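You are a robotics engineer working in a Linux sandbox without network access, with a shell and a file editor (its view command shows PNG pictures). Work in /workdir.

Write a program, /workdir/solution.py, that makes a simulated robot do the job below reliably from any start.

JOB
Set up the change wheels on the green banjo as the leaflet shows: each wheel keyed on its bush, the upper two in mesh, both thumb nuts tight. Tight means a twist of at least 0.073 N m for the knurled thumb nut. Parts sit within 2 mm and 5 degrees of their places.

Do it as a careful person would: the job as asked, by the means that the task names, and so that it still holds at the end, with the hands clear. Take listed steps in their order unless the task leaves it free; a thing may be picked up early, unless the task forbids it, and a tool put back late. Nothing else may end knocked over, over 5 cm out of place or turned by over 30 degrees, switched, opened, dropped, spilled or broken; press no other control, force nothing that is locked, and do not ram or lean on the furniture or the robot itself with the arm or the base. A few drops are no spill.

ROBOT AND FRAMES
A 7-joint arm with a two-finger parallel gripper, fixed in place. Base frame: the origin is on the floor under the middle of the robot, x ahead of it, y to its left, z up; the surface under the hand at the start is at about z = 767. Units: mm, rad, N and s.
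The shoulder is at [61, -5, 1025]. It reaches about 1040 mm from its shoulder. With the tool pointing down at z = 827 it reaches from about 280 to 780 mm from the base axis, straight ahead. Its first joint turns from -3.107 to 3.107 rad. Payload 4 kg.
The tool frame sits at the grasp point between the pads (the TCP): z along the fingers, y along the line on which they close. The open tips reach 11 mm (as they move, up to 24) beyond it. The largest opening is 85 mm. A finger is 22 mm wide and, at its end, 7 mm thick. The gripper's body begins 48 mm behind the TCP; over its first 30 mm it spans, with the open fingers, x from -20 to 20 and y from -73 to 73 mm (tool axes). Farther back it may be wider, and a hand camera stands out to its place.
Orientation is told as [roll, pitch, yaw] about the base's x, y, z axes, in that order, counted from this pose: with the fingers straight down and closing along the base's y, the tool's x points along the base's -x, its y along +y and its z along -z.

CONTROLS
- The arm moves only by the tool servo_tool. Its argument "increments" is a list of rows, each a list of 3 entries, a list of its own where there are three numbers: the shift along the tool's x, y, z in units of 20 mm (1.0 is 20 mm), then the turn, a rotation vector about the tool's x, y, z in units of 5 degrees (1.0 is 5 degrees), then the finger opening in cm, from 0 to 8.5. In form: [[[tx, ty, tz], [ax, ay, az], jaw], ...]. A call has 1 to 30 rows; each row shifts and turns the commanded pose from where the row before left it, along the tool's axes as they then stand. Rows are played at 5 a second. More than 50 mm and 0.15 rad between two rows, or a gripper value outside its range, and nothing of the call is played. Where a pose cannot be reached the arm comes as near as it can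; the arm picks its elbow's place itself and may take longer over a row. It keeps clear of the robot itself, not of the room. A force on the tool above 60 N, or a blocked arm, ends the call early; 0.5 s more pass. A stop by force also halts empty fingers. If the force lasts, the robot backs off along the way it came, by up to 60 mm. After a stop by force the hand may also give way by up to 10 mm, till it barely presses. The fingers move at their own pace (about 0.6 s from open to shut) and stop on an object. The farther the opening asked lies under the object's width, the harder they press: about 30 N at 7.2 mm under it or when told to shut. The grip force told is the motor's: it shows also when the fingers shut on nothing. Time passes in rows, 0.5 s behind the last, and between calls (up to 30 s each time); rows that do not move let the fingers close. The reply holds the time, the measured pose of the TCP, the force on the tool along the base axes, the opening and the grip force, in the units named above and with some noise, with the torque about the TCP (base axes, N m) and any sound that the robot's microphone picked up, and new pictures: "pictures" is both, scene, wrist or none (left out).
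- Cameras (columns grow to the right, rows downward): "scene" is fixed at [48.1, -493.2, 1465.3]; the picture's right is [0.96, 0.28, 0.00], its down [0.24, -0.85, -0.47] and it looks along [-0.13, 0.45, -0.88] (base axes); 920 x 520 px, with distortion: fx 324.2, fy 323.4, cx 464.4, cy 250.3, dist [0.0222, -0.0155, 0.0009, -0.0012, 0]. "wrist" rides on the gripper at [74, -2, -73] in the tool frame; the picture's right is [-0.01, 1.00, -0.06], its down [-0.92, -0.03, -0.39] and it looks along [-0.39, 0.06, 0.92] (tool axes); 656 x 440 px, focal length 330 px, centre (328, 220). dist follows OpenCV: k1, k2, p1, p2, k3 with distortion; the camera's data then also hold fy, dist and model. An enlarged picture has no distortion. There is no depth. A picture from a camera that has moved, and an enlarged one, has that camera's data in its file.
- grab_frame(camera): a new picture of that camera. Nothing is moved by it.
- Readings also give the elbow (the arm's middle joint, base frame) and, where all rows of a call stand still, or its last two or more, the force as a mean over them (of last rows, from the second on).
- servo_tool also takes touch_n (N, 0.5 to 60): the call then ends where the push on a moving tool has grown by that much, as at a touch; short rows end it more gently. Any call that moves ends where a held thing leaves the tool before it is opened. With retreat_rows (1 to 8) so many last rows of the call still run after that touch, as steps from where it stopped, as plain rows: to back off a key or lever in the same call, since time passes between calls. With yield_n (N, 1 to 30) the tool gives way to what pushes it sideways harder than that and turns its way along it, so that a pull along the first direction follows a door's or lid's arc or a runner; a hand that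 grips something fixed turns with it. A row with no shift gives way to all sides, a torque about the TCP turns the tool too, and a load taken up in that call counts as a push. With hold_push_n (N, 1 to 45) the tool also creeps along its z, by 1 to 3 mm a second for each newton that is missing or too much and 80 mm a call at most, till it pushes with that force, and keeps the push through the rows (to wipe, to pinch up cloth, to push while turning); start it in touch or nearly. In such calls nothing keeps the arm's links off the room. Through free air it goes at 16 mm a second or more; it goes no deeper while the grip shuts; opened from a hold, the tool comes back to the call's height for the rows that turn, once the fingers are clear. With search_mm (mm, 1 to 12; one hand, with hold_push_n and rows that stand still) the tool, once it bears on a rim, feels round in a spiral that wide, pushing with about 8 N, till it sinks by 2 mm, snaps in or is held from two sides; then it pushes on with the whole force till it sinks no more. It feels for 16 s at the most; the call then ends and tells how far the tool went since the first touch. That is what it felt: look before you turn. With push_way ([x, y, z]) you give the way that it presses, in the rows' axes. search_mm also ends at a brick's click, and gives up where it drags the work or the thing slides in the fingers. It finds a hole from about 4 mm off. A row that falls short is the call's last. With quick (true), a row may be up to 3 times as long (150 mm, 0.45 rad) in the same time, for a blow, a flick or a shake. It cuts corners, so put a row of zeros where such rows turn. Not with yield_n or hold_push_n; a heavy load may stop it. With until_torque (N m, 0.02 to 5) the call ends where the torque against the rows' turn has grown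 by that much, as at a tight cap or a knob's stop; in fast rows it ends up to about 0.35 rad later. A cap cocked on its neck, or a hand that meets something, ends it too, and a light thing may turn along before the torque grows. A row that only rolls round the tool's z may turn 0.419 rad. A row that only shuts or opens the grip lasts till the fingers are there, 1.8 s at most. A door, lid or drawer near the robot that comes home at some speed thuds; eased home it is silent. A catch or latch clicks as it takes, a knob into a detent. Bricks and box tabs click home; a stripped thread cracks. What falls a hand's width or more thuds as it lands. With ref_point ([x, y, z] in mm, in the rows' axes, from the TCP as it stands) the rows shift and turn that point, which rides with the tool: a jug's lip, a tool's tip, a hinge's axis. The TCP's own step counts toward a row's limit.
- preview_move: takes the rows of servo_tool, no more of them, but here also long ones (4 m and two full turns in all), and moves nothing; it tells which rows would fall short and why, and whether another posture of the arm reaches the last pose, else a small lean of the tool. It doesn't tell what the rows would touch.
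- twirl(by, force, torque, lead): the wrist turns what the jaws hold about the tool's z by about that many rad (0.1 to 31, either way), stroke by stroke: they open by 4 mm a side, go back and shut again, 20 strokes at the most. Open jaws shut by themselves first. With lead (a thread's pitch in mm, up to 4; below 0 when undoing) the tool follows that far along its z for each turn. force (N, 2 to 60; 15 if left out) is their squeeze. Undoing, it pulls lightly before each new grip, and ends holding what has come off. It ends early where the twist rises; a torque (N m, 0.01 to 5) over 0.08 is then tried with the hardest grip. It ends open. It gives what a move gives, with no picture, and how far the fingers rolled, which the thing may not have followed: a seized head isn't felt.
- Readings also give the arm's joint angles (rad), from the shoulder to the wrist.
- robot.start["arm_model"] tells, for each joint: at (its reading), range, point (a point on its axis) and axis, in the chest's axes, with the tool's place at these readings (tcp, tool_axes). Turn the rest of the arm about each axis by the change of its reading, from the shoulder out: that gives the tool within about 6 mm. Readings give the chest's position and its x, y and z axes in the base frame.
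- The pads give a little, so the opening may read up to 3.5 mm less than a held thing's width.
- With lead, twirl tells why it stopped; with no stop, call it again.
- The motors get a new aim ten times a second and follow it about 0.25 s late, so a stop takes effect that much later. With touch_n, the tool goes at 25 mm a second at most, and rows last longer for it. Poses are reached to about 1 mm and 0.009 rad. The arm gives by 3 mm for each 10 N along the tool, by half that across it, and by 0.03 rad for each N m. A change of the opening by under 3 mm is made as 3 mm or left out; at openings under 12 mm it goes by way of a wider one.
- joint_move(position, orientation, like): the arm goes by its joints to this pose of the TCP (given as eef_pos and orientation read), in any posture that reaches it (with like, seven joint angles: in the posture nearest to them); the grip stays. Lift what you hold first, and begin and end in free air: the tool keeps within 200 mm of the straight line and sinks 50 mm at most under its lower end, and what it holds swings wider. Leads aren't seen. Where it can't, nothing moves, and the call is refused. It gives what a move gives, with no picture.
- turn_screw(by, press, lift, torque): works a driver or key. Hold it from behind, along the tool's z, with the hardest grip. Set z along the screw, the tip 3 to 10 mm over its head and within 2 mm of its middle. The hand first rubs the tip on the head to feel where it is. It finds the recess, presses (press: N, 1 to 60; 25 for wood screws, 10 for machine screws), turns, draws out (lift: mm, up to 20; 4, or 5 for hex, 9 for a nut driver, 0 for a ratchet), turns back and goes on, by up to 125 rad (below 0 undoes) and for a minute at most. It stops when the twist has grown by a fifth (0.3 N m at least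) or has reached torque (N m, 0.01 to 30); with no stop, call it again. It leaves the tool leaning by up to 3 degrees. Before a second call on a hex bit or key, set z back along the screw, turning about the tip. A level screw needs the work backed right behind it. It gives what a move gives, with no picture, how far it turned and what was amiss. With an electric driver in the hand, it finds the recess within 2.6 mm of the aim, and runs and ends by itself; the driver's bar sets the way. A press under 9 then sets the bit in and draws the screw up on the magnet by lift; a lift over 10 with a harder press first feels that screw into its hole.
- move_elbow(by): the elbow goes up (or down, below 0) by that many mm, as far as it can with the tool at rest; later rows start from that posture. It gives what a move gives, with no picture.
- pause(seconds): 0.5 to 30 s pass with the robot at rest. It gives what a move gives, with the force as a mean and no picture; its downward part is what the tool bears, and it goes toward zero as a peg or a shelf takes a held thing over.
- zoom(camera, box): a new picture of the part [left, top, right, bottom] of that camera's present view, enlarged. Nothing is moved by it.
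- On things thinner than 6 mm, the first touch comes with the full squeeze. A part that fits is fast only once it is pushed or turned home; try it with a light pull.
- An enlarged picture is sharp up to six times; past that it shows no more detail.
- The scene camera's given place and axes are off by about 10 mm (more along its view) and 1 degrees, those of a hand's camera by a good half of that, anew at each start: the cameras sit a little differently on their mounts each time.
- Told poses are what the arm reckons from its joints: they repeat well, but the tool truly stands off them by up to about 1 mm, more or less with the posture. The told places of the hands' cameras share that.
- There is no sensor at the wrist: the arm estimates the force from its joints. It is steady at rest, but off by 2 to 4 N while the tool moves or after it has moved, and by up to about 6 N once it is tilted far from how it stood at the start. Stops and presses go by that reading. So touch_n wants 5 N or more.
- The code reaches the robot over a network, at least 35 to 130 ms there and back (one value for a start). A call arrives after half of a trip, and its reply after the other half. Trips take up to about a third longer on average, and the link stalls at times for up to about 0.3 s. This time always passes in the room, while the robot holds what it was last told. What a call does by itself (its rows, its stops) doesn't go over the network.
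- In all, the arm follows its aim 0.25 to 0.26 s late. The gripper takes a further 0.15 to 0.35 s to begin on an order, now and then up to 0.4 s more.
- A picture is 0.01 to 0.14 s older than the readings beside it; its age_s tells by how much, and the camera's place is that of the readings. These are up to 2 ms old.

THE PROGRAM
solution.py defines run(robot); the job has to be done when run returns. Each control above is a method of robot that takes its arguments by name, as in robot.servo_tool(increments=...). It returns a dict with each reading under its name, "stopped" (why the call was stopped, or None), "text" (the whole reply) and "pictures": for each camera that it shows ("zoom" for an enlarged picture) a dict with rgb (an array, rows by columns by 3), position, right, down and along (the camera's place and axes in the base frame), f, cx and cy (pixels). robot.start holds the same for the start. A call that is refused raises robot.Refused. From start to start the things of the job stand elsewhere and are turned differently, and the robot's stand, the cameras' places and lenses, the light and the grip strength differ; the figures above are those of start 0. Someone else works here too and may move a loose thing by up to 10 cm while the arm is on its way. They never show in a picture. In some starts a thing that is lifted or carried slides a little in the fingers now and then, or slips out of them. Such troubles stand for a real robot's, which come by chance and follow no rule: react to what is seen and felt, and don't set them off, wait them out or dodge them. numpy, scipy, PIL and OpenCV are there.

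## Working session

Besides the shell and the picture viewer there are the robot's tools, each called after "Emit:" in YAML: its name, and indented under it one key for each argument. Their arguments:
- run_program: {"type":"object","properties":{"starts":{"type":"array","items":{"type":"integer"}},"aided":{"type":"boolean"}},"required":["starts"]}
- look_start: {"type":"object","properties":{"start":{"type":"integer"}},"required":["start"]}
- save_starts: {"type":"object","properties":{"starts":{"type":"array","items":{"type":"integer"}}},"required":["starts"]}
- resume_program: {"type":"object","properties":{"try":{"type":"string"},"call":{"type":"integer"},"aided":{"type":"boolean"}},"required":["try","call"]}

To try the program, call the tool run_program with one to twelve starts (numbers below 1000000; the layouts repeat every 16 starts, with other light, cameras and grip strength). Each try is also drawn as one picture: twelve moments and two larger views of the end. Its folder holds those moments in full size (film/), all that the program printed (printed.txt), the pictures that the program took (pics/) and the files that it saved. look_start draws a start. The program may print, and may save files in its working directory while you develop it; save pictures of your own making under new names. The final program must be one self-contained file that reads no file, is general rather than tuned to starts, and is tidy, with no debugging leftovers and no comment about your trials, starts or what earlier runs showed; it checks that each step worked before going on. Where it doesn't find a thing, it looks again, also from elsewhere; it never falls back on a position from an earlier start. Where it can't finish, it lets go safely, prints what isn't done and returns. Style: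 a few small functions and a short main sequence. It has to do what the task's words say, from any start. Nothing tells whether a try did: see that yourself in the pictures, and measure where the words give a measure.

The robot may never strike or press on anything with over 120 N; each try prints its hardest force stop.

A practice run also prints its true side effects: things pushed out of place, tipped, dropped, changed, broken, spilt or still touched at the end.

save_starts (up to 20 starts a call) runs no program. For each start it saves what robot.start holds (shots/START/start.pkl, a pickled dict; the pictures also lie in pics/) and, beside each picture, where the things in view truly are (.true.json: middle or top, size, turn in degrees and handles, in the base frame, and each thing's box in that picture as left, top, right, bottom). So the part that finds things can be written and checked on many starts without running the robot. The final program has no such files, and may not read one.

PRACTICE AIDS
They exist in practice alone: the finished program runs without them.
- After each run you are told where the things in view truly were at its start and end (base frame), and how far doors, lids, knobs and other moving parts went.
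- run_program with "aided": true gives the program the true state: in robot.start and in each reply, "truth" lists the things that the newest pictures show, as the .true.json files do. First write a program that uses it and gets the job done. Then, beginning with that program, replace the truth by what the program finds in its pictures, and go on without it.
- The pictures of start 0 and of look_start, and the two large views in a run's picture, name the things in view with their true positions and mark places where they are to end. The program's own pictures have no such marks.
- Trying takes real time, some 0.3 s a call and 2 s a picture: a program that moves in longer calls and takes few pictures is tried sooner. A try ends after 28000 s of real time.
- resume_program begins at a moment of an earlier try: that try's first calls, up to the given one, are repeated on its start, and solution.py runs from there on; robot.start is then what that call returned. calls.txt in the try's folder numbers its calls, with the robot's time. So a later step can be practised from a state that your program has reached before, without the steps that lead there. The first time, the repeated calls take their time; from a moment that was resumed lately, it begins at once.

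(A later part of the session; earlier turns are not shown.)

```bash
cd /workdir && cat src/f_bench.py src/g_handle.py
```

```text
# ---------------------------------------------------------------- the bench

def nearer_end_first(hand, spins):
    return spins if wrist_spin(hand.aim) < TAU / 2 else spins[::-1]


def look_out(hand, facing, height):
    """Views from high up across the bench, to the left and to the right."""
    return [hand.look_from(polar(facing + step, 420, height), facing + step + spin, -0.3)
            for spin in nearer_end_first(hand, (0.6, TAU - 0.6)) for step in (-0.17, 0, 0.17)]


def look_around(hand, middle):
    """Views of a point from all sides, with the tool leaning to and fro."""
    yaws = bearing(middle) + nearer_end_first(hand, np.linspace(0.6, TAU - 0.6, 10))
    return [hand.look_from(middle + 135 * UP + 130 * lean * heading(yaw), yaw, lean)
            for yaw, lean in zip(yaws, itertools.cycle((0.45, 0.1, -0.25)))]


def commonest_level(points):
    levels = points[:, 2]
    if len(levels) < 10:
        raise Setback("the bench is not in sight")
    counts, steps = np.histogram(levels, np.arange(levels.min(), levels.max() + 6, 3))
    return np.median(levels[abs(levels - steps[counts.argmax()] - 1.5) < 4])


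def green_plate(views, level):
    """The middle and direction of the long green plate that the views show at this level."""
    corner, votes = np.array([-640.0, -700.0, level]), 0
    for view in views:
        red, green, blue = cv2.split(cv2.blur(view.rgb, (3, 3)) + np.float32(8))
        greenish = (green > 1.1 * red) & (green ** 2 > 1.1 * red * blue)
        votes += view.plan_view((greenish - np.float32(0.4)) * view.clear, corner, (700, 700), 2)
    near = cv2.circle(np.zeros((700, 700), np.uint8), (350, 350), 380, 1, -1)
    mask = cv2.morphologyEx(near * (votes > 0.7), cv2.MORPH_CLOSE, np.ones((5, 5)))
    cv2.imwrite(f"green{len(SHOTS)}.png", mask * 255)  #D
    plates = []
    for blob in cv2.findContours(mask, cv2.RETR_EXTERNAL, cv2.CHAIN_APPROX_SIMPLE)[0]:
        (x, y), (a, b), angle = cv2.minAreaRect(2 * blob)
        if 130 < max(a, b) < 230 and 50 < min(a, b) < 110 and cv2.contourArea(2 * blob) > a * b / 2:
            plates.append((corner + [x, y, 0], np.radians(angle + 90 * (b > a))))
    if not plates:
        raise Setback("the banjo is not in sight")
    return min(plates, key=lambda plate: apart(plate[0], SHOULDER))


def face_banjo(hand, start):
    """Turn toward the banjo; return its rough middle and the views from high in front of it."""
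    for facing in (bearing(start), 0.0, -0.7, 0.7):
        with suppress(Setback):
            for _ in range(3):
                views = look_out(hand, facing, start[2])
                points = calibrate(hand, views)
                level = commonest_level(points[abs(start[2] - points[:, 2] - 300) < 150])
                log("facing", facing, level, (hand.mount - hand.told_mount)[:3, 3])  #D
                middle = green_plate(views, level + 5)[0]
                if abs(bearing(middle) - facing) < 0.15:
                    return middle, views
                facing = bearing(middle)
    raise Setback("the banjo is nowhere in sight")


def fit_banjo(views, level):
    middle, direction = green_plate(views, level)
    guesses = [Part(BANJO, scale, pose(middle - 14 * heading(yaw), turn(yaw * UP)))
               for scale in (0.93, 0.99, 1.05)
               for yaw in direction + np.add.outer([0, TAU / 2], [-0.06, 0, 0.06]).ravel()]
    banjo = search(guesses, views[::2], 0.7, square(12, 1.5, (-4, -1, 2, 5)))
    log("green", middle, direction, banjo.score, banjo.foot)  #D
    return refine(banjo, views, scales=True, reaches=(2, 1.2, 0.7, 0.4))


def leaflet_face(points, table):
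    """Points spread over the leaning sheet on which most of the high details lie."""
    high = points[(points[:, 2] > table + 60) & (apart(points, SHOULDER) < 1000)]
    if len(high) < 20:
        return np.zeros((0, 3))
    a, b, c = high[np.random.default_rng(0).integers(len(high), size=(3, 300))]
    normals = unit(np.cross(b - a, c - a))
    near = (abs(high @ normals.T - (a * normals).sum(1)) < 3) & (abs(normals[:, 2]) > 0.1)
    on, normal = high[near[:, near.sum(0).argmax()]], normals[near.sum(0).argmax()]
    along = unit(np.cross(UP, normal))
    axes = np.stack([along, np.cross(normal, along), normal])
    low, top = np.percentile(on @ axes.T, [1, 99], axis=0)
    face = grid(np.arange(low[0] - 40, top[0] + 48, 8), np.arange(low[1] - 200, top[1] + 150, 8),
                [(low[2] + top[2]) / 2]) @ axes
    log("leaflet", len(high), len(on), normal, top - low)  #D
    return face[face[:, 2] > table]


class Bench:
    """What is known of the workplace: the banjo, the leaflet and the lie of the loose things."""

    def __init__(self, hand):
        self.hand, self.start = hand, hand.tool[:3, 3]
        self.table = self.start[2] - 200
        self.middle = self.scale = self.leaflet = self.relief = None
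        self.stacks = []               # for each stud: the stud, then the parts on it
        self.suspects = []             # places at which a part may have been left
        self.bumps = np.zeros((0, 3))  # points at which the fingers have met something
        self.mishaps = []              # poses of the tool at setbacks

    def explore(self):
        """Find the banjo, set the camera's data right and map the bench."""
        hand = self.hand
        hand.unwind(polar(bearing(hand.tool[:3, 3]), 420, self.start[2]))
        self.middle, views = face_banjo(hand, hand.aim[:3, 3])
        self.table = self.middle[2] - BOARD_HEIGHT
        around, survey = look_around(hand, self.middle), self.sweep()
        points = calibrate(hand, views + around + survey)
        level = commonest_level(points[apart(points, self.middle) < 50])
        log("level", level, (hand.mount - hand.told_mount)[:3, 3])  #D
        self.measure(fit_banjo(around, level))
        self.leaflet = leaflet_face(points, self.table)
        self.relief = Relief(survey + around, self.table)

    def sweep(self):
        """Overlapping views of the bench on both sides of the banjo."""
        radius = apart(self.middle, SHOULDER)
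        facings = bearing(self.middle) + np.linspace(-480, 440, 22) / (radius + 70)
        return [self.hand.look_from(polar(facing, radius + out, self.table + 170), facing + 1.4, 0.25)
                for facing, out in zip(facings, itertools.cycle((-70, 60, 120, 10)))]

    def survey(self):
        self.relief = Relief(self.sweep(), self.table)

    def measure(self, banjo):
        """The kit's scale and the banjo's exact place, from pairs of enlarged views."""
        between = banjo.place(np.array([STUD_SPACING / 2, 0, 15]))
        spins = nearer_end_first(self.hand, np.linspace(0.8, TAU - 0.8, 4))
        pairs = [[self.hand.look_from(between + turn(yaw * UP) @ [35, side, 70], yaw, 0.3, between, 110)
                  for side in (-50, 50)] for yaw in bearing(between) + spins]
        fits = [refine(banjo, pair, scales=True) for pair in pairs]
        for fit in fits: log("pair %.4f %.2f" % (fit.scale, fit.score), fit.foot, np.degrees(fit.key))  #D
        self.scale = np.median([fit.scale for fit in fits])
        banjo = refine(replace(banjo, scale=self.scale), sum(pairs, []))
        self.banjo = banjo; log("banjo %.4f %.2f" % (self.scale, banjo.score), banjo.foot)  #D
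        if banjo.score < 0.3:
            raise Setback("the studs are not in sight")
        self.table = banjo.foot[2] - COLLAR_HEIGHT * self.scale
        self.stacks = [[replace(banjo.moved(along * self.scale * heading(banjo.key)), shape=STUD)]
                       for along in (0, STUD_SPACING)]

    @property
    def fitted(self):
        return sum(self.stacks, [])

    def above(self, tool):
        """The pose at the height at which a held part clears everything but the leaflet."""
        return shifted(tool, (self.table + 108 - tool[2, 3]) * UP)

    def obstacles(self, part, look=False):
        """Points on the other things that the hand could meet at the part, if asked seen anew."""
        points, middle = self.relief.tops()[::3], np.r_[part.centre[:2], self.table]
        if look:
            views = self.views_around(part.centre, tool_yaw(self.hand.aim), 6, 25, 130)
            points = np.vstack([raised_edges(views, middle), points[apart(points, middle) > 55]])
        rims = [other.place(circle(other.shape.radius, other.shape.height)[:, :3])
                for other in self.fitted]
        points = np.vstack([points, *rims])
        away, rise = apart(points, middle), points[:, 2] - part.lowest
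        points = points[(away > part.spread + 4) & (rise > 3) & (rise > away / 4 - 15)]
        return np.vstack([points, self.bumps, self.leaflet[apart(self.leaflet, middle) < 300]])

    def travel(self, target):
        """Go up and across to above the target, with the hand upright on the way."""
        start, end = self.above(self.hand.aim), self.above(target)
        between = [pose(tool[:3, 3], tool_axes(tool_yaw(tool))) for tool in (start, end)]
        if min(room(tool, self.hand.jaw, self.leaflet) for tool in path(*between)) < 20:
            between = [pose(polar(bearing(tool[:3, 3]), 500, tool[2, 3]), tool[:3, :3])
                       for tool in between]
        self.hand.arrive(start, *between, end)

    def views_around(self, place, yaw, count, ahead, span):
        """Enlarged views of a place, with the tool on a ring that lies this far ahead of it."""
        self.hand.jaw, views = 85, []
        for side in yaw + TAU / 4 + np.arange(count) * TAU / count:
            tool = pose(place + ahead * heading(yaw) - 52 * heading(side), tool_axes(yaw))
            while room(self.above(tool), 85, self.leaflet) < 21:
                tool = shifted(tool, -10 * heading(bearing(place)))
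            self.travel(tool)
            views.append(self.hand.look(place, span))
        return views

    def examine(self, shape, place, yaw):
        """Go and see, looking along yaw, how a part of this shape lies near the place."""
        views = self.views_around(place, yaw, 2, -15, 2 * shape.radius + 30)
        part = recognise(shape, self.scale, place, views)
        log("examine", shape.name, place, part.centre - place, "tilt", np.degrees(part.tilt), "score", part.score)  #D
        return part

    def is_loose(self, part):
        """False for a part that is fitted already, printed on the leaflet or off the work area."""
        taken = [other.centre for other in self.fitted if other.shape.name == part.shape.name]
        taken = np.vstack([self.leaflet, *taken])
        return apart(part.centre, self.middle) < 500 and (apart(taken, part.centre) > 12).all()

    def find(self, shape):
        """A loose part of this shape; the bench is surveyed anew if none is where it was."""
        for tries, spin in ((8, 0.8), (12, 2.2), (25, 1.5)):
            guesses = filter(self.is_loose, self.relief.candidates(shape, self.scale))
            guesses, seen = sorted(guesses, key=lambda guess: -guess.score), []
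            for place in self.suspects + [guess.centre for guess in guesses[:tries]]:
                outward = np.copysign(spin, bearing(place) - bearing(self.middle))
                part = self.examine(shape, place, bearing(place) + outward)
                if self.is_loose(part) and part.score > LIKELY:
                    seen.append(part)
                    if part.score > SURE:
                        break
            if seen:
                return best_of(seen)
            self.survey()
        raise Setback(f"no loose {shape.name} is in sight")


# ---------------------------------------------------------------- picking up

LEANS = (0.0, 0.27, -0.27, -0.63, 0.98)


def open_for(part):
    return 2 * part.shape.radius * part.scale + 6


def square_grips(part):
    """Tool axes for which the pads meet the part's rim, clear of a key and each on two teeth."""
    if abs(part.axis[2]) < 0.5:
        return [tool_axes(angle_of(part.axis) + k * TAU / 4) for k in range(4)]
    if part.shape is BUSH:
        angles = np.add.outer([0, TAU / 2], [-0.5, -0.25, 0, 0.25, 0.5]).ravel()
    else:
        count = part.shape.teeth or 24
        angles = TAU / 4 + (np.arange(count) + 0.5) * TAU / count
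    upper_face = part.frame[:3, :3] * [1, np.sign(part.axis[2]), np.sign(part.axis[2])]
    return [upper_face @ tool_axes(angle) for angle in angles]


def off_the_ground(tool, part, aside=0.0):
    """The pose, slid up to that far along the pads and then raised, till the tips clear the ground."""
    tips = apply(tool, grid([-11, 11], [-15, 15], [tip_reach(open_for(part) - 8)]))
    lack, slope = max(part.lowest + 2.2 - tips[:, 2].min(), 0), tool[2, 0]
    slide = np.clip(lack / slope, -aside, aside) if abs(slope) > 0.4 else 0
    return shifted(tool, slide * tool[:3, 0] + (lack - slide * slope) * UP)


def grasp_pose(part, axes, aside=0.0):
    height, depth = {BUSH.name: (21, 8), NUT.name: (11, 5)}.get(part.shape.name, (5, 4))
    x, _, z = (part.on_axis(height) - part.centre) @ axes
    place = part.centre + axes @ [x + aside, 0, z + depth - tip_reach(open_for(part) - 8)]
    return off_the_ground(pose(place, axes), part, 5 * bool(part.shape.teeth))


def grasps(bench, part):
    """Ways to take the part, each with a cost for how far it departs from a full, square grip."""
    inward = heading(bearing(part.centre) - TAU / 4)
    for axes, lean in itertools.product(square_grips(part), LEANS):
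        axes = axes @ turn([0, lean, 0])
        above = bench.above(grasp_pose(part, axes))
        sight = unit(part.centre - apply(above, bench.hand.mount[:3, 3]))
        if part.shape.teeth and abs(sight @ part.axis) < 0.3:
            continue
        too_far = stretch(above) + 12 - LONGEST
        axes = turn(np.clip(too_far / 315, 0, 0.35 * (abs(lean) < 0.3)) * inward) @ axes
        skew = part.shape.radius * wrap(np.arcsin(0.999 * axes[:, 1] @ part.axis), TAU / 4)
        for aside, rise in itertools.product((0, -4, 4), (0, 3.5)):
            cost = skew ** 2 + np.hypot(*axes[:2, 2]) + 0.2 * abs(aside) + 0.5 * rise
            yield cost, shifted(grasp_pose(part, axes, aside), rise * UP)


def unease(bench, tool, opening, obstacles):
    """The cost of a pose: for lack of room, for the way round to it and for setbacks had in it."""
    if not (within_reach(tool) and within_reach(bench.above(tool))):
        return np.inf
    gap, spin = room(tool, opening, obstacles), wrist_spin(tool) - wrist_spin(bench.hand.aim)
    mishaps = sum(apart(tool[:3, 3], old[:3, 3]) < 8 and offset(tool, old)[1] < 0.3
                  for old in bench.mishaps)
    return np.interp(gap, [-20, 0, 1.5, 4, 12], [60, 10, 4, 1, 0]) + 0.1 * abs(spin) + 2 * mishaps


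def best_seat(bench, held, seats, obstacles):
    """The cost of the handiest seat for a part that is held like this, and that seat."""
    return min(((unease(bench, seat.frame @ np.linalg.inv(held.frame), open_for(held), obstacles), seat)
                for seat in seats), key=lambda option: option[0], default=(np.inf, None))


def righting_lean(held):
    """The lean that sets the held part down most nearly upright, and the quarter turns then left."""
    upright = np.arctan2(held.axis[0], -held.axis[2])
    for quarters in (0, 1, -1, 2):
        lean = wrap(upright + quarters * TAU / 4)
        if min(LEANS) - 0.2 < lean < max(LEANS) + 0.2:
            return np.clip(lean, min(LEANS), max(LEANS)), abs(quarters)


def is_square(held):
    return held.axis[2] < -np.cos(0.09)


def best_grasp(bench, part, by_part, seats=()):
    """The cost and pose of the grasp that leaves room and needs the fewest new grips."""
    by_seat, least, best = seats and bench.obstacles(seats[0]), 40.0, None
    for cost, tool in sorted(grasps(bench, part), key=lambda grasp: grasp[0]):
        held = part.carried(np.linalg.inv(tool))
        if cost < least:
            cost += unease(bench, tool, open_for(part), by_part)
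        if cost < least:
            direct = best_seat(bench, held, seats, by_seat)[0] if is_square(held) else np.inf
            cost += min(direct, 4 + 4 * righting_lean(held)[1] + 8 * held.axis[1] ** 2)
        if cost < least:
            least, best = cost, tool
    if seats and best is not None: log("grasp", part.shape.name, "spin", wrist_spin(best), "lean", best[2, :2], "at", part.carried(np.linalg.inv(best)).centre, "room", room(best, open_for(part), by_part), "cost", least)  #D
    return least, best


def look_again(hand, part, reach=4, depths=(0,)):
    """A part that is about where it is thought to be, measured from where the hand is."""
    view = hand.look(part.centre, 2 * part.shape.radius + part.shape.height / 2 + 2 * reach)
    seen = refind(part, view, reach, depths)
    log("  again", part.shape.name[:4], seen.centre - part.centre, "key", np.degrees(wrap(seen.key - part.key)), "score", seen.score)  #D
    if seen.score < FAINT:
        raise Setback(f"the {part.shape.name} is not where it was")
    return seen


def look_at_held(hand):
    """Measure how the held part sits in the fingers."""
    part = hand.held.carried(hand.tool)
    view = hand.look(part.centre, 2 * part.shape.radius + part.shape.height / 2 + 4)
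    part = hand.held.carried(view.tool)
    swung = [part.moved(rotation=angle * view.tool[:3, 1]) for angle in np.linspace(-0.3, 0.3, 9)]
    slides = grid(np.arange(-6, 6.1, 0.6), [-1, 0, 1], np.arange(-4, 8, 1.0)) @ view.tool[:3, :3].T
    seen = polish(swung, [view], slides, True)
    if seen.shape.teeth:
        seen = refine(find_key(seen, [view]), [view], tilts=True, reaches=(0.4, 0.25))
    new = seen.carried(np.linalg.inv(view.tool)); log("  held", new.centre, new.centre - hand.held.centre, "tilt", np.degrees(new.axis[:2]), "key", np.degrees(wrap(seen.key - part.key)), "score", seen.score, "w", hand.width)  #D
    if hand.width < 10 or seen.score < FAINT:
        raise Setback(f"the {part.shape.name} is not in the fingers")
    hand.held = seen.carried(np.linalg.inv(view.tool))


def close_on(hand, part):
    hand.grip(0)
    if not 0.6 < hand.width / (2 * part.shape.radius * part.scale) < 1.1:
        raise Setback(f"the fingers have missed the {part.shape.name}")
    held = part.carried(np.linalg.inv(hand.tool))
    skew = wrap(np.arcsin(0.999 * held.axis[1]), TAU / 4)
    hand.held = held.moved(rotation=skew * unit(np.cross([0, 1, 0], held.axis)))


def let_go(hand):
    hand.grip(hand.width + 7)
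    hand.held = None


def reach_down(bench, grasp):
    """Lower the open fingers to the grasp; where they meet something, note the place."""
    hand = bench.hand
    hand.move(bench.above(grasp), rest=0)
    if not hand.feel(grasp, 5.0) and hand.tool[2, 3] > grasp[2, 3] + 2:
        tips = grid([-8, 0, 8], np.multiply([-1, 1], hand.width / 2 + 4), tip_reach(hand.width))
        bench.bumps = np.vstack([bench.bumps, apply(hand.tool, tips)])
        raise Setback("the fingers met something on their way down")


def pick_up(bench, part, seats):
    """Choose a grasp, see the part once more from right above it, and lift the part."""
    hand, obstacles = bench.hand, bench.obstacles(part, look=True)
    for looks in range(4):
        grasp = best_grasp(bench, part, obstacles, seats)[1]
        if grasp is None:
            raise Setback(f"the fingers cannot get at the {part.shape.name}")
        if looks and offset(grasp, hand.aim)[1] < 0.35:
            break
        hand.jaw = open_for(part)
        bench.travel(grasp)
        part = look_again(hand, part)
    reach_down(bench, grasp)
    close_on(hand, part)
    bench.relief.forget(part)
    hand.move(bench.above(grasp))
    look_at_held(hand)


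def free_spots(bench):
    """The roomiest places on the bare bench near the banjo."""
    spots = np.r_[bench.middle[:2], bench.table] + square(180, 10)
    free = KDTree(bench.relief.tops()[:, :2]).query(spots[:, :2], 12)[0][:, -1]
    merit = np.minimum(free, 70) - 0.12 * abs(apart(spots, SHOULDER) - 470)
    merit[apart(spots, bench.middle) > 190] = -np.inf
    enough = merit.max() - 12
    while merit.max() > enough:
        yield (spot := spots[merit.argmax()])
        merit[apart(spots, spot) < 60] = -np.inf


def set_down(bench, lean=0.0):
    """Put the held part on the bare bench with this lean, where it is easy to take again."""
    def resting(spot, spin):
        tool = pose(spot, tool_axes(bearing(spot) + spin, lean))
        part = hand.held.carried(tool)
        shift = spot - [*part.centre[:2], part.lowest]
        return off_the_ground(shifted(tool, shift), part.moved(shift)), part.moved(shift)

    def trouble(option):
        tool, part = option
        obstacles = bench.obstacles(part)
        later = best_grasp(bench, part, obstacles)[0] if part.tilt > 0.8 else 0
        return unease(bench, tool, open_for(part), obstacles) + later

    hand, spins = bench.hand, np.arange(0.9, TAU - 0.8, 0.32)
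    tool, part = min((resting(spot, spin) for spot in free_spots(bench) for spin in spins), key=trouble)
    log("set down", part.centre, wrist_spin(tool), lean, room(tool, open_for(part), bench.obstacles(part)), trouble((tool, part)), len(list(free_spots(bench))))  #D
    bench.travel(tool)
    hand.feel(tool, 5.0)
    let_go(hand)
    hand.move(hand.aim, rest=6)
    hand.move(bench.above(tool))
    return part


def fetch(bench, seats):
    """Get a loose part squarely into the fingers; return the key and tool axes that suit it."""
    hand, shape = bench.hand, seats[0].shape
    part = bench.find(shape)
    for _ in range(6):
        pick_up(bench, part, seats)
        cost, seat = best_seat(bench, hand.held, seats, bench.obstacles(seats[0]))
        if is_square(hand.held) and cost < 5:
            return seat.key, seat.frame[:3, :3] @ hand.held.frame[:3, :3].T
        place = set_down(bench, righting_lean(hand.held)[0]).centre
        part = bench.examine(shape, place, tool_yaw(hand.aim))
        if part.score < FAINT:
            break
    raise Setback(f"the {shape.name} could not be gripped squarely")
```

```bash
cd /workdir && cat src/h_steps.py src/i_main.py; cat build.py; cat sl.sh; cat x3.py; cat ed.py
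```

```text
# ---------------------------------------------------------------- fitting

A, B = 0, 1  # the studs


def look_down_at(bench, part, axes, depths=(0,)):
    """Measure a part on the banjo from nearly straight above, past whatever the hand holds."""
    hand = bench.hand
    bench.travel(pose(part.centre + (hand.mount[0, 3] - 30) * heading(tool_yaw(axes)), axes))
    seen = look_again(hand, part, 7, depths)
    depth = part.foot[2] - seen.foot[2]
    error = depth - np.clip(depth, min(depths), max(depths))
    if abs(error) > 4:
        raise Setback(f"the {part.shape.name} is not on its seat")
    sight = seen.on_axis(part.shape.height) - (hand.tool @ hand.mount)[:3, 3]
    return seen.moved(error * sight / sight[2])


def check_on(bench, stack, level, axes, depths=(0,)):
    """Measure one part of a stack anew, and put the others on its axis."""
    seen = stack[level] = look_down_at(bench, stack[level], axes, depths)
    stack[:] = [part.moved((seen.foot - part.foot) * [1, 1, 0]) for part in stack]
    return seen


def seat_on(stack, shape, height, key=0.0):
    return Part(shape, stack[0].scale, pose(stack[0].on_axis(height), turn(key * UP)))


def tool_at(seat, held):
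    return seat.frame @ np.linalg.inv(held.frame)


def bring_over(hand, seat, height):
    """Line the held part up with its seat, that high above it."""
    tool = tool_at(seat, hand.held)
    hand.move(shifted(tool, (hand.aim[2, 3] - tool[2, 3]) * UP), rest=0)
    if not hand.feel(shifted(tool, height * UP), 5.0):
        raise Setback(f"the {seat.shape.name} met something above its seat")
    look_at_held(hand)
    hand.move(shifted(tool_at(seat, hand.held), height * UP))
    log('  over', hand.tool[:3, 3] - hand.aim[:3, 3], np.degrees(turn_vector(hand.aim[:3, :3].T @ hand.tool[:3, :3])))  #D


def slide_home(hand, seat):
    """Press the held part onto its seat, feeling for the way in where it lands on a rim."""
    tool = tool_at(seat, hand.held)
    hand.feel(shifted(tool, -2 * UP), 2.0)
    log("slide", hand.tool[:3, 3] - tool[:3, 3], hand.reply["ft_force"])  #D
    if hand.tool[2, 3] > tool[2, 3] + 2:
        hand.seek()
        log("search", hand.tool[:3, 3] - tool[:3, 3])  #D
    if hand.tool[2, 3] > tool[2, 3] + 2:
        raise Setback(f"the {seat.shape.name} would not slide on")


def handiest_axes(bench, part):
    """Tool axes for taking hold of a part that is on the banjo; the fingers open for it."""
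    bench.hand.jaw, obstacles = open_for(part), bench.obstacles(part)
    return min(square_grips(part),
               key=lambda axes: unease(bench, grasp_pose(part, axes), open_for(part), obstacles))


def meshing_key(mate, bush):
    """The angle nearest to the bush's key at which the 36 tooth wheel meshes with its mate."""
    line = angle_of(bush.foot - mate.foot)
    key = line + TAU / 2 + (TAU / 2 - (mate.key - line) * mate.shape.teeth) / 36
    return bush.key + wrap(key - bush.key, TAU / 36)


def line_up_teeth(bench):
    """Turn the upper wheel on stud A till a wheel keyed on stud B will drop into mesh with it."""
    hand, (a, b) = bench.hand, bench.stacks
    for _ in range(5):
        axes = handiest_axes(bench, a[-1])
        bush, mate = check_on(bench, b, 1, axes), check_on(bench, a, -1, axes)
        miss = meshing_key(mate, bush) - bush.key
        log("mesh miss", np.degrees(miss))  #D
        if abs(miss) < 0.015:
            return
        reach_down(bench, grasp_pose(mate, axes))
        close_on(hand, mate)
        hand.held = None
        hand.move(grasp_pose(mate, turn(1.5 * miss * UP) @ axes))
        let_go(hand)
    raise Setback("the teeth could not be lined up")


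def confirm(bench, stack, seat):
    """See that the part sits in its seat."""
    seat = replace(seat, shape=seat.shape.mounted())
    stack.append(look_down_at(bench, seat, tool_axes(tool_yaw(bench.hand.aim))))
    bench.suspects = []


def fit(bench, index, shape, height):
    """Fetch a part and slide it down to that height above the stud's collar."""
    hand, stack, meshes = bench.hand, bench.stacks[index], shape is WHEELS[36]
    seat = seat_on(stack, shape, height, stack[:2][-1].key)
    if bench.suspects:
        with suppress(Setback):
            return confirm(bench, stack, seat)
    if meshes:
        line_up_teeth(bench)
    key, axes = fetch(bench, [seat] if shape.teeth else turned_copies(seat, 12))
    if shape.teeth:
        bush = check_on(bench, stack, 1, axes)
        key = meshing_key(check_on(bench, bench.stacks[A], -1, axes), bush) if meshes else bush.key
    else:
        check_on(bench, stack, -1, axes)
    seat = seat_on(stack, shape, height, key)
    stroke = ((BUSH if shape.teeth else STUD).height - height) * bench.scale
    bench.suspects = [seat.centre + stroke * UP]
    bring_over(hand, seat, stroke + 3)
    slide_home(hand, seat)
    let_go(hand)
    return confirm(bench, stack, seat)


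def look_at_nut(bench, stack):
    bench.hand.jaw = open_for(stack[-1])
    return check_on(bench, stack, -1, tool_axes(bearing(stack[0].foot) + TAU / 2), (-2, 1, 4, 7))


def turn_nut(bench, stack, angle, torque):
    """Centre the fingers on the nut and turn it; True if its twist has risen to the torque."""
    nut = look_at_nut(bench, stack)
    reach_down(bench, shifted(grasp_pose(nut, tool_axes(tool_yaw(bench.hand.aim))), 2 * UP))
    return bench.hand.twirl(by=angle, torque=torque, lead=THREAD_PITCH * bench.scale)


def tighten(bench, index):
    """Run the nut down, then tighten it in short turns so that the banjo is not swung round."""
    stack = bench.stacks[index]
    for _ in range(10):
        snug = turn_nut(bench, stack, 20, 0.4 * TIGHT)
        if snug and any(turn_nut(bench, stack, 0.1, 1.5 * TIGHT) for _ in range(8)):
            gap = look_at_nut(bench, stack).foot[2] - stack[0].on_axis(BUSH.height)[2]
            log("nut left", gap)  #D
            if gap > 4:
                raise Setback("the thumb nut binds before it is down")
            return
    raise Setback("the thumb nut would not go tight")


# ---------------------------------------------------------------- the job

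STEPS = (("finding the banjo", Bench.explore),
         ("bush on stud A", fit, A, BUSH, 0),
         ("bush on stud B", fit, B, BUSH, 0),
         ("30 tooth wheel on stud A", fit, A, WHEELS[30], 2.5),
         ("20 tooth wheel on stud B", fit, B, WHEELS[20], 2.5),
         ("24 tooth wheel on stud A", fit, A, WHEELS[24], 12.5),
         ("36 tooth wheel on stud B, in mesh", fit, B, WHEELS[36], 12.5),
         ("thumb nut on stud A", fit, A, NUT, 32),
         ("thumb nut A tight", tighten, A),
         ("thumb nut on stud B", fit, B, NUT, 32),
         ("thumb nut B tight", tighten, B))


def withdraw(bench):
    """Take the hand straight up, and then high and toward the base."""
    hand = bench.hand
    hand.move(shifted(bench.above(hand.aim), 20 * UP), rest=0)
    high = polar(bearing(hand.aim[:3, 3]), 430, bench.table + 220)
    hand.move(pose(high, tool_axes(tool_yaw(hand.aim))))


def stand_back(bench):
    """Lay down what is still in the fingers and take the open hand clear of the work."""
    hand = bench.hand
    if hand.held and hand.width > 10:
        set_down(bench)
    elif hand.jaw == 0:
        let_go(hand)
    withdraw(bench)


def recover(bench):
    """Get back into the plain posture with empty fingers, and see how things lie now."""
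    bench.mishaps.append(bench.hand.aim)
    with suppress(Setback):
        stand_back(bench)
    bench.hand.unwind(polar(bearing(bench.hand.aim[:3, 3]), 430, bench.table + 220))
    if bench.hand.held:
        stand_back(bench)
    if bench.relief:
        bench.survey()


def carry_out(bench, name, step, *details):
    """Do one step, starting it afresh after a setback; False if it will not work."""
    log("=====", name, bench.hand.reply["t"], _time.process_time(), "call", bench.hand.robot.n); bench.stacks and keep(bench, bench.hand.robot.n)  #D
    for attempt in range(7):
        try:
            if attempt:
                recover(bench)
            step(bench, *details)
            return True
        except (Setback, bench.hand.robot.Refused) as trouble:
            print(f"Setback at {name}: {trouble}")
    return False


def run(robot):
    robot = Counted(robot)  #D
    bench, left = Bench(Hand(robot)), list(STEPS)
    HANDS.append(bench.hand)  #D
    while left and carry_out(bench, *left[0]):
        left.pop(0)
    with suppress(Setback, robot.Refused):
        stand_back(bench)
    print("Not done: " + "; ".join(step[0] for step in left) if left else "The wheels are set up.")
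import glob,sys,re
F=sorted(glob.glob('src/*.py')); S=[open(f).read() for f in F]
if 'final' in sys.argv:
    out=''.join(l for l in ''.join(S).splitlines(True) if not l.rstrip().endswith('#D'))
else:
    out=S[0]+open('devhead.py').read()+''.join(S[1:])+''.join(open(f).read() for f in sys.argv[1:])
compile(out,'solution.py','exec'); open('solution.py','w').write(out.rstrip()+'\n'); print(len(out.splitlines()),'lines')
# sl.sh RUN_startS [from to]: short log
awk -F: -v a=${2:-0} -v b=${3:-9999} '$1>=a && $1<=b' runs/$1/log.txt | grep -vE "pair|facing|level|green|leaflet|banjo " | sed -E 's/np.float64\((-?[0-9]\.[0-9]{2})[0-9e-]*\)/\1/; s/ft_force.*out of reach, approached as far as the arm can//; s/ft_force.*\|//; s/ tooth wheel//; s/\(1 is at the shoulder\)//; s/([0-9]{2,}\.[0-9])[0-9]+/\1/g; s/ +/ /g' | awk '/grasp/{if(g==1&&0)next} {print}' | cut -c1-140


_run = run


def run(robot):
    try:
        _run(robot)
    except Exception:
        import traceback
        log(traceback.format_exc()); _print("CRASH", traceback.format_exc()[-250:])
    finally:
        dump(HANDS[0])
def sub(p,*pairs):
    s=open(p).read()
    for a,b in pairs:
        if isinstance(a,tuple):
            i=s.index(a[0]); j=s.index(a[1],i) if a[1] else len(s); s=s[:i]+b+s[j:]
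        else:
            assert a in s,(p,a); s=s.replace(a,b)
    open(p,'w').write(s)
```

```bash
cd /workdir && for s in 80 84 88 89 92 96 87 100; do echo "== $s"; grep -E "Setback|twirl|nut left" runs/034_start$s/log.txt | cut -c1-230 | sed -E 's/np.float64//; s/ +/ /g'; done
```

```text
== 80
135: ##### Setback at 36 tooth wheel on stud B, in mesh: stopped in row 13: the held thing left the tool; the commanded pose is now the measured one t 588.2 call 349
182: ##### Setback at thumb nut on stud A: the fingers have missed the thumb nut t 756.3 call 459
218: twirl {'by': 20, 'torque': 0.0292, 'lead': (1.2891584846685151)} [ 0.55 -0.88 -3.15] 16.06 
219: twirl {'by': 20, 'torque': 0.0292, 'lead': (1.2891584846685151)} [-0.02 -0.71 -3.43] 16.06 
220: twirl {'by': 20, 'torque': 0.0292, 'lead': (1.2891584846685151)} [ 0.21 -0.51 -0.25] 5.08 the twist at the wrist rose to the torque asked for 
221: twirl {'by': 0.1, 'torque': 0.10949999999999999, 'lead': (1.2891584846685151)} [ 0.12 0.11 -0.41] 0.1 
222: twirl {'by': 0.1, 'torque': 0.10949999999999999, 'lead': (1.2891584846685151)} [-0.01 -0.24 0.46] 0.1 
223: twirl {'by': 0.1, 'torque': 0.10949999999999999, 'lead': (1.2891584846685151)} [-0.87 0.83 -0. ] 0.0 the twist at the wrist rose to the torque asked for 
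224: nut left 1.35
257: ##### Setback at thumb nut on stud B: stopped in row 4: the held thing left the tool; the commanded pose is now the measured one t 1326.4 call 670
312: ##### Setback at thumb nut on stud B: stopped in row 4: the held thing left the tool; the commanded pose is now the measured one t 1582.6 call 803
382: twirl {'by': 20, 'torque': 0.0292, 'lead': (1.2891584846685151)} [-0.36 0.03 -1.5 ] 15.88 
383: twirl {'by': 20, 'torque': 0.0292, 'lead': (1.2891584846685151)} [-0.26 0.12 -1.82] 15.88 
384: twirl {'by': 20, 'torque': 0.0292, 'lead': (1.2891584846685151)} [-0.21 0.61 -0.67] 5.32 the twist at the wrist rose to the torque asked for 
385: twirl {'by': 0.1, 'torque': 0.10949999999999999, 'lead': (1.2891584846685151)} [ 0.13 -0.09 -0.28] 0.1 
386: twirl {'by': 0.1, 'torque': 0.10949999999999999, 'lead': (1.2891584846685151)} [-0.04 -0.21 -0.12] 0.1 
387: twirl {'by': 0.1, 'torque': 0.10949999999999999, 'lead': (1.2891584846685151)} [-0.08 -0.24 -0.29] 0.1 
388: twirl {'by': 0.1, 'torque': 0.10949999999999999, 'lead': (1.2891584846685151)} [-0.43 -0.33 0.95] 0.0 the twist at the wrist rose to the torque asked for 
389: nut left 1.55
== 84
97: ##### Setback at 30 tooth wheel on stud A: stopped in row 26: the held thing left the tool; the commanded pose is now the measured one t 398.8 call 240
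142: ##### Setback at 20 tooth wheel on stud B: stopped in row 11: the held thing left the tool; the commanded pose is now the measured one t 579.7 call 350
244: twirl {'by': 20, 'torque': 0.0292, 'lead': (1.1594949419199403)} [-0.17 -0.15 -2.75] 15.88 
245: twirl {'by': 20, 'torque': 0.0292, 'lead': (1.1594949419199403)} [-0.18 -0.34 -2.54] 15.71 
246: twirl {'by': 20, 'torque': 0.0292, 'lead': (1.1594949419199403)} [-0.76 -0.18 -0.27] 5.62 the twist at the wrist rose to the torque asked for 
247: twirl {'by': 0.1, 'torque': 0.10949999999999999, 'lead': (1.1594949419199403)} [-0.24 -0.1 -0.76] 0.1 
248: twirl {'by': 0.1, 'torque': 0.10949999999999999, 'lead': (1.1594949419199403)} [-0.82 0.29 0.08] 0.1 
249: twirl {'by': 0.1, 'torque': 0.10949999999999999, 'lead': (1.1594949419199403)} [ 0.27 -0.64 0. ] 0.1 
250: twirl {'by': 0.1, 'torque': 0.10949999999999999, 'lead': (1.1594949419199403)} [ 0.02 -0.3 0.01] 0.0 the twist at the wrist rose to the torque asked for 
251: nut left 1.64
260: ##### Setback at thumb nut on stud B: the fingers have missed the thumb nut t 1335.8 call 687
306: twirl {'by': 20, 'torque': 0.0292, 'lead': (1.1594949419199403)} [-0.16 -0.6 -1.64] 15.53 
307: twirl {'by': 20, 'torque': 0.0292, 'lead': (1.1594949419199403)} [ 0.42 -0.53 -2.8 ] 12.39 
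308: twirl {'by': 20, 'torque': 0.0292, 'lead': (1.1594949419199403)} [-0.05 -0.5 -2.15] 9.46 the twist at the wrist rose to the torque asked for 
309: twirl {'by': 0.1, 'torque': 0.10949999999999999, 'lead': (1.1594949419199403)} [0.12 0.08 0.53] 0.1 
310: twirl {'by': 0.1, 'torque': 0.10949999999999999, 'lead': (1.1594949419199403)} [-0.38 -0.18 -0.59] 0.1 
311: twirl {'by': 0.1, 'torque': 0.10949999999999999, 'lead': (1.1594949419199403)} [-0.6 -0.06 -0.01] 0.0 the twist at the wrist rose to the torque asked for 
312: nut left 1.73
== 88
149: twirl {'by': 20, 'torque': 0.0292, 'lead': (1.1935802529265127)} [-0.36 0.47 -2.15] 13.09 
150: twirl {'by': 20, 'torque': 0.0292, 'lead': (1.1935802529265127)} [-1.27 0.29 -2.63] 13.09 
151: twirl {'by': 20, 'torque': 0.0292, 'lead': (1.1935802529265127)} [-0.21 0.04 -2.09] 11.08 the twist at the wrist rose to the torque asked for 
152: twirl {'by': 0.1, 'torque': 0.10949999999999999, 'lead': (1.1935802529265127)} [ 0.13 0.09 -0.01] 0.1 
153: twirl {'by': 0.1, 'torque': 0.10949999999999999, 'lead': (1.1935802529265127)} [ 0.22 -0.23 0.69] 0.1 
154: twirl {'by': 0.1, 'torque': 0.10949999999999999, 'lead': (1.1935802529265127)} [-0.17 0.2 -0.07] 0.0 the twist at the wrist rose to the torque asked for 
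155: nut left 1.49
169: twirl {'by': 20, 'torque': 0.0292, 'lead': (1.1935802529265127)} [-0.05 0.02 -2.28] 13.09 
170: twirl {'by': 20, 'torque': 0.0292, 'lead': (1.1935802529265127)} [-0.5 -0.12 -3.41] 16.06 
171: twirl {'by': 20, 'torque': 0.0292, 'lead': (1.1935802529265127)} [-0.53 -0.12 -2.05] 8.2 the twist at the wrist rose to the torque asked for 
172: twirl {'by': 0.1, 'torque': 0.10949999999999999, 'lead': (1.1935802529265127)} [ 0.26 0.08 -0.56] 0.1 
173: twirl {'by': 0.1, 'torque': 0.10949999999999999, 'lead': (1.1935802529265127)} [ 0.27 -0.01 0.05] 0.1 
174: twirl {'by': 0.1, 'torque': 0.10949999999999999, 'lead': (1.1935802529265127)} [-0.06 0.15 -0.85] 0.0 the twist at the wrist rose to the torque asked for 
175: nut left 1.55
== 89
60: ##### Setback at bush on stud A: the fingers met something on their way down t 212.2 call 143
179: twirl {'by': 20, 'torque': 0.0292, 'lead': (1.217905275142391)} [ 0.03 -0.53 -3.1 ] 16.23 
180: twirl {'by': 20, 'torque': 0.0292, 'lead': (1.217905275142391)} [ 0.4 -0.15 -3.42] 16.23 
181: twirl {'by': 20, 'torque': 0.0292, 'lead': (1.217905275142391)} [-0.14 0.18 -0.66] 4.5 the twist at the wrist rose to the torque asked for 
182: twirl {'by': 0.1, 'torque': 0.10949999999999999, 'lead': (1.217905275142391)} [0.05 0.5 0.42] 0.1 
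183: twirl {'by': 0.1, 'torque': 0.10949999999999999, 'lead': (1.217905275142391)} [ 0.3 0.13 -0.47] 0.1 
184: twirl {'by': 0.1, 'torque': 0.10949999999999999, 'lead': (1.217905275142391)} [0.31 0.19 0.26] 0.1 
185: twirl {'by': 0.1, 'torque': 0.10949999999999999, 'lead': (1.217905275142391)} [-0.03 0.18 0.6 ] 0.0 the twist at the wrist rose to the torque asked for 
186: nut left 1.25
200: twirl {'by': 20, 'torque': 0.0292, 'lead': (1.217905275142391)} [-0.14 -0.35 -1.38] 16.06 
201: twirl {'by': 20, 'torque': 0.0292, 'lead': (1.217905275142391)} [ 0.09 -2.01 -1.41] 16.06 
202: twirl {'by': 20, 'torque': 0.0292, 'lead': (1.217905275142391)} [ 0.43 -0.72 -2.3 ] 5.06 the twist at the wrist rose to the torque asked for 
203: twirl {'by': 0.1, 'torque': 0.10949999999999999, 'lead': (1.217905275142391)} [ 0.24 0.11 -0.06] 0.1 
204: twirl {'by': 0.1, 'torque': 0.10949999999999999, 'lead': (1.217905275142391)} [-0.71 0.09 -0.02] 0.0 the twist at the wrist rose to the torque asked for 
205: nut left 1.39
== 92
83: ##### Setback at 30 tooth wheel on stud A: out of reach t 331.4 call 220
114: ##### Setback at 30 tooth wheel on stud A: the fingers met something on their way down t 434.2 call 287
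207: twirl {'by': 20, 'torque': 0.0292, 'lead': (1.1991926650184657)} [ 0.36 -0.06 -3.05] 16.23 
208: twirl {'by': 20, 'torque': 0.0292, 'lead': (1.1991926650184657)} [-0.09 -0.17 -2.06] 16.23 
209: twirl {'by': 20, 'torque': 0.0292, 'lead': (1.1991926650184657)} [ 0.17 0.2 -1.15] 4.8 the twist at the wrist rose to the torque asked for 
210: twirl {'by': 0.1, 'torque': 0.10949999999999999, 'lead': (1.1991926650184657)} [-0.34 -0.25 0.22] 0.1 
211: twirl {'by': 0.1, 'torque': 0.10949999999999999, 'lead': (1.1991926650184657)} [-0.16 -0.18 -0.3 ] 0.1 
212: twirl {'by': 0.1, 'torque': 0.10949999999999999, 'lead': (1.1991926650184657)} [0.61 0.81 0.46] 0.0 the twist at the wrist rose to the torque asked for 
213: nut left 1.79
227: twirl {'by': 20, 'torque': 0.0292, 'lead': (1.1991926650184657)} [-0.68 -0.09 -2.21] 16.23 
228: twirl {'by': 20, 'torque': 0.0292, 'lead': (1.1991926650184657)} [-0.25 -0.48 -3.7 ] 16.23 
229: twirl {'by': 20, 'torque': 0.0292, 'lead': (1.1991926650184657)} [-0.87 -0.46 -0.95] 4.8 the twist at the wrist rose to the torque asked for 
230: twirl {'by': 0.1, 'torque': 0.10949999999999999, 'lead': (1.1991926650184657)} [-0.34 0.37 -0.28] 0.1 
231: twirl {'by': 0.1, 'torque': 0.10949999999999999, 'lead': (1.1991926650184657)} [ 0.09 -0.42 -0.49] 0.1 
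232: twirl {'by': 0.1, 'torque': 0.10949999999999999, 'lead': (1.1991926650184657)} [0.24 0.39 0.15] 0.0 the twist at the wrist rose to the torque asked for 
233: nut left 1.99
== 96
149: twirl {'by': 20, 'torque': 0.0292, 'lead': (1.2916270466403765)} [ 0.08 -1.01 -2.65] 16.06 
150: twirl {'by': 20, 'torque': 0.0292, 'lead': (1.2916270466403765)} [-0.15 -0.52 -3.15] 16.06 
151: twirl {'by': 20, 'torque': 0.0292, 'lead': (1.2916270466403765)} [ 0.01 0.35 -0.98] 5.06 the twist at the wrist rose to the torque asked for 
152: twirl {'by': 0.1, 'torque': 0.10949999999999999, 'lead': (1.2916270466403765)} [-0.13 -0.03 -0.09] 0.1 
153: twirl {'by': 0.1, 'torque': 0.10949999999999999, 'lead': (1.2916270466403765)} [0.02 0.47 0.26] 0.1 
154: twirl {'by': 0.1, 'torque': 0.10949999999999999, 'lead': (1.2916270466403765)} [-0.06 0.46 -0. ] 0.0 the twist at the wrist rose to the torque asked for 
155: nut left 1.42
189: twirl {'by': 20, 'torque': 0.0292, 'lead': (1.2916270466403765)} [ 0.02 -0.12 -3.12] 15.88 
190: twirl {'by': 20, 'torque': 0.0292, 'lead': (1.2916270466403765)} [-0.42 -1.01 -1.48] 15.88 
191: twirl {'by': 20, 'torque': 0.0292, 'lead': (1.2916270466403765)} [ 0.26 -0.62 -1.57] 5.53 the twist at the wrist rose to the torque asked for 
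192: twirl {'by': 0.1, 'torque': 0.10949999999999999, 'lead': (1.2916270466403765)} [ 0.06 0.22 -0.46] 0.1 
193: twirl {'by': 0.1, 'torque': 0.10949999999999999, 'lead': (1.2916270466403765)} [-0.09 0.13 0.52] 0.1 
194: twirl {'by': 0.1, 'torque': 0.10949999999999999, 'lead': (1.2916270466403765)} [-0.03 0.05 -0.03] 0.0 the twist at the wrist rose to the torque asked for 
195: nut left 1.63
== 87
158: twirl {'by': 20, 'torque': 0.0292, 'lead': (1.3109289353879303)} [-0.21 0.12 -2.94] 15.88 
159: twirl {'by': 20, 'torque': 0.0292, 'lead': (1.3109289353879303)} [-0.61 -0.16 -1.34] 12.74 
160: twirl {'by': 20, 'torque': 0.0292, 'lead': (1.3109289353879303)} [ 0.83 0.88 -1.94] 8.48 the twist at the wrist rose to the torque asked for 
161: twirl {'by': 0.1, 'torque': 0.10949999999999999, 'lead': (1.3109289353879303)} [ 0.15 0.18 -1.02] 0.1 
162: twirl {'by': 0.1, 'torque': 0.10949999999999999, 'lead': (1.3109289353879303)} [-0.2 0.23 0.01] 0.1 
163: twirl {'by': 0.1, 'torque': 0.10949999999999999, 'lead': (1.3109289353879303)} [-0.12 0.3 0.19] 0.1 
164: twirl {'by': 0.1, 'torque': 0.10949999999999999, 'lead': (1.3109289353879303)} [-0.34 -0.05 0.18] 0.0 the twist at the wrist rose to the torque asked for 
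165: nut left 1.77
199: twirl {'by': 20, 'torque': 0.0292, 'lead': (1.3109289353879303)} [-0.12 0.65 -2.63] 12.91 
200: twirl {'by': 20, 'torque': 0.0292, 'lead': (1.3109289353879303)} [-0.38 -0.7 -2.71] 12.91 
201: twirl {'by': 20, 'torque': 0.0292, 'lead': (1.3109289353879303)} [ 0.14 0.96 -1.72] 10.91 the twist at the wrist rose to the torque asked for 
202: twirl {'by': 0.1, 'torque': 0.10949999999999999, 'lead': (1.3109289353879303)} [-0.59 0.07 -0.12] 0.1 
203: twirl {'by': 0.1, 'torque': 0.10949999999999999, 'lead': (1.3109289353879303)} [0.11 0.35 0.01] 0.1 
204: twirl {'by': 0.1, 'torque': 0.10949999999999999, 'lead': (1.3109289353879303)} [ 0.03 0.08 -0.25] 0.1 
205: twirl {'by': 0.1, 'torque': 0.10949999999999999, 'lead': (1.3109289353879303)} [0.13 0.17 0.29] 0.1 
206: twirl {'by': 0.1, 'torque': 0.10949999999999999, 'lead': (1.3109289353879303)} [ 0.05 -0.26 -0.11] 0.0 the twist at the wrist rose to the torque asked for 
207: nut left 1.67
== 100
111: ##### Setback at 20 tooth wheel on stud B: stopped in row 20: the held thing left the tool; the commanded pose is now the measured one t 454.3 call 281
197: ##### Setback at thumb nut on stud A: stopped in row 9: the held thing left the tool; the commanded pose is now the measured one t 799.1 call 500
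233: twirl {'by': 20, 'torque': 0.0292, 'lead': (1.1562816295239677)} [-0.21 0.08 -2.86] 15.71 
234: twirl {'by': 20, 'torque': 0.0292, 'lead': (1.1562816295239677)} [-0.09 -0.37 -2.58] 15.71 
235: twirl {'by': 20, 'torque': 0.0292, 'lead': (1.1562816295239677)} [-0.89 -0.69 -0.58] 5.6 the twist at the wrist rose to the torque asked for 
236: twirl {'by': 0.1, 'torque': 0.10949999999999999, 'lead': (1.1562816295239677)} [ 0.12 -0.04 0.08] 0.1 
237: twirl {'by': 0.1, 'torque': 0.10949999999999999, 'lead': (1.1562816295239677)} [-0.33 -0.09 -0.06] 0.1 
238: twirl {'by': 0.1, 'torque': 0.10949999999999999, 'lead': (1.1562816295239677)} [-0.12 0.28 1.22] 0.0 the twist at the wrist rose to the torque asked for 
239: nut left 1.55
250: ##### Setback at thumb nut on stud B: stopped in row 4: the held thing left the tool; the commanded pose is now the measured one t 1226.7 call 648
310: twirl {'by': 20, 'torque': 0.0292, 'lead': (1.1562816295239677)} [ 0.05 0.56 -2.64] 15.53 
311: twirl {'by': 20, 'torque': 0.0292, 'lead': (1.1562816295239677)} [ 0.35 0.12 -1.71] 15.53 
312: twirl {'by': 20, 'torque': 0.0292, 'lead': (1.1562816295239677)} [ 0.11 0.3 -0.22] 6.13 the twist at the wrist rose to the torque asked for 
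313: twirl {'by': 0.1, 'torque': 0.10949999999999999, 'lead': (1.1562816295239677)} [ 0.4 -0.38 -0.09] 0.1 
314: twirl {'by': 0.1, 'torque': 0.10949999999999999, 'lead': (1.1562816295239677)} [-0.13 -0.15 0.63] 0.1 
315: twirl {'by': 0.1, 'torque': 0.10949999999999999, 'lead': (1.1562816295239677)} [ 0.09 0.22 -0.33] 0.0 the twist at the wrist rose to the torque asked for 
316: nut left 1.66
```

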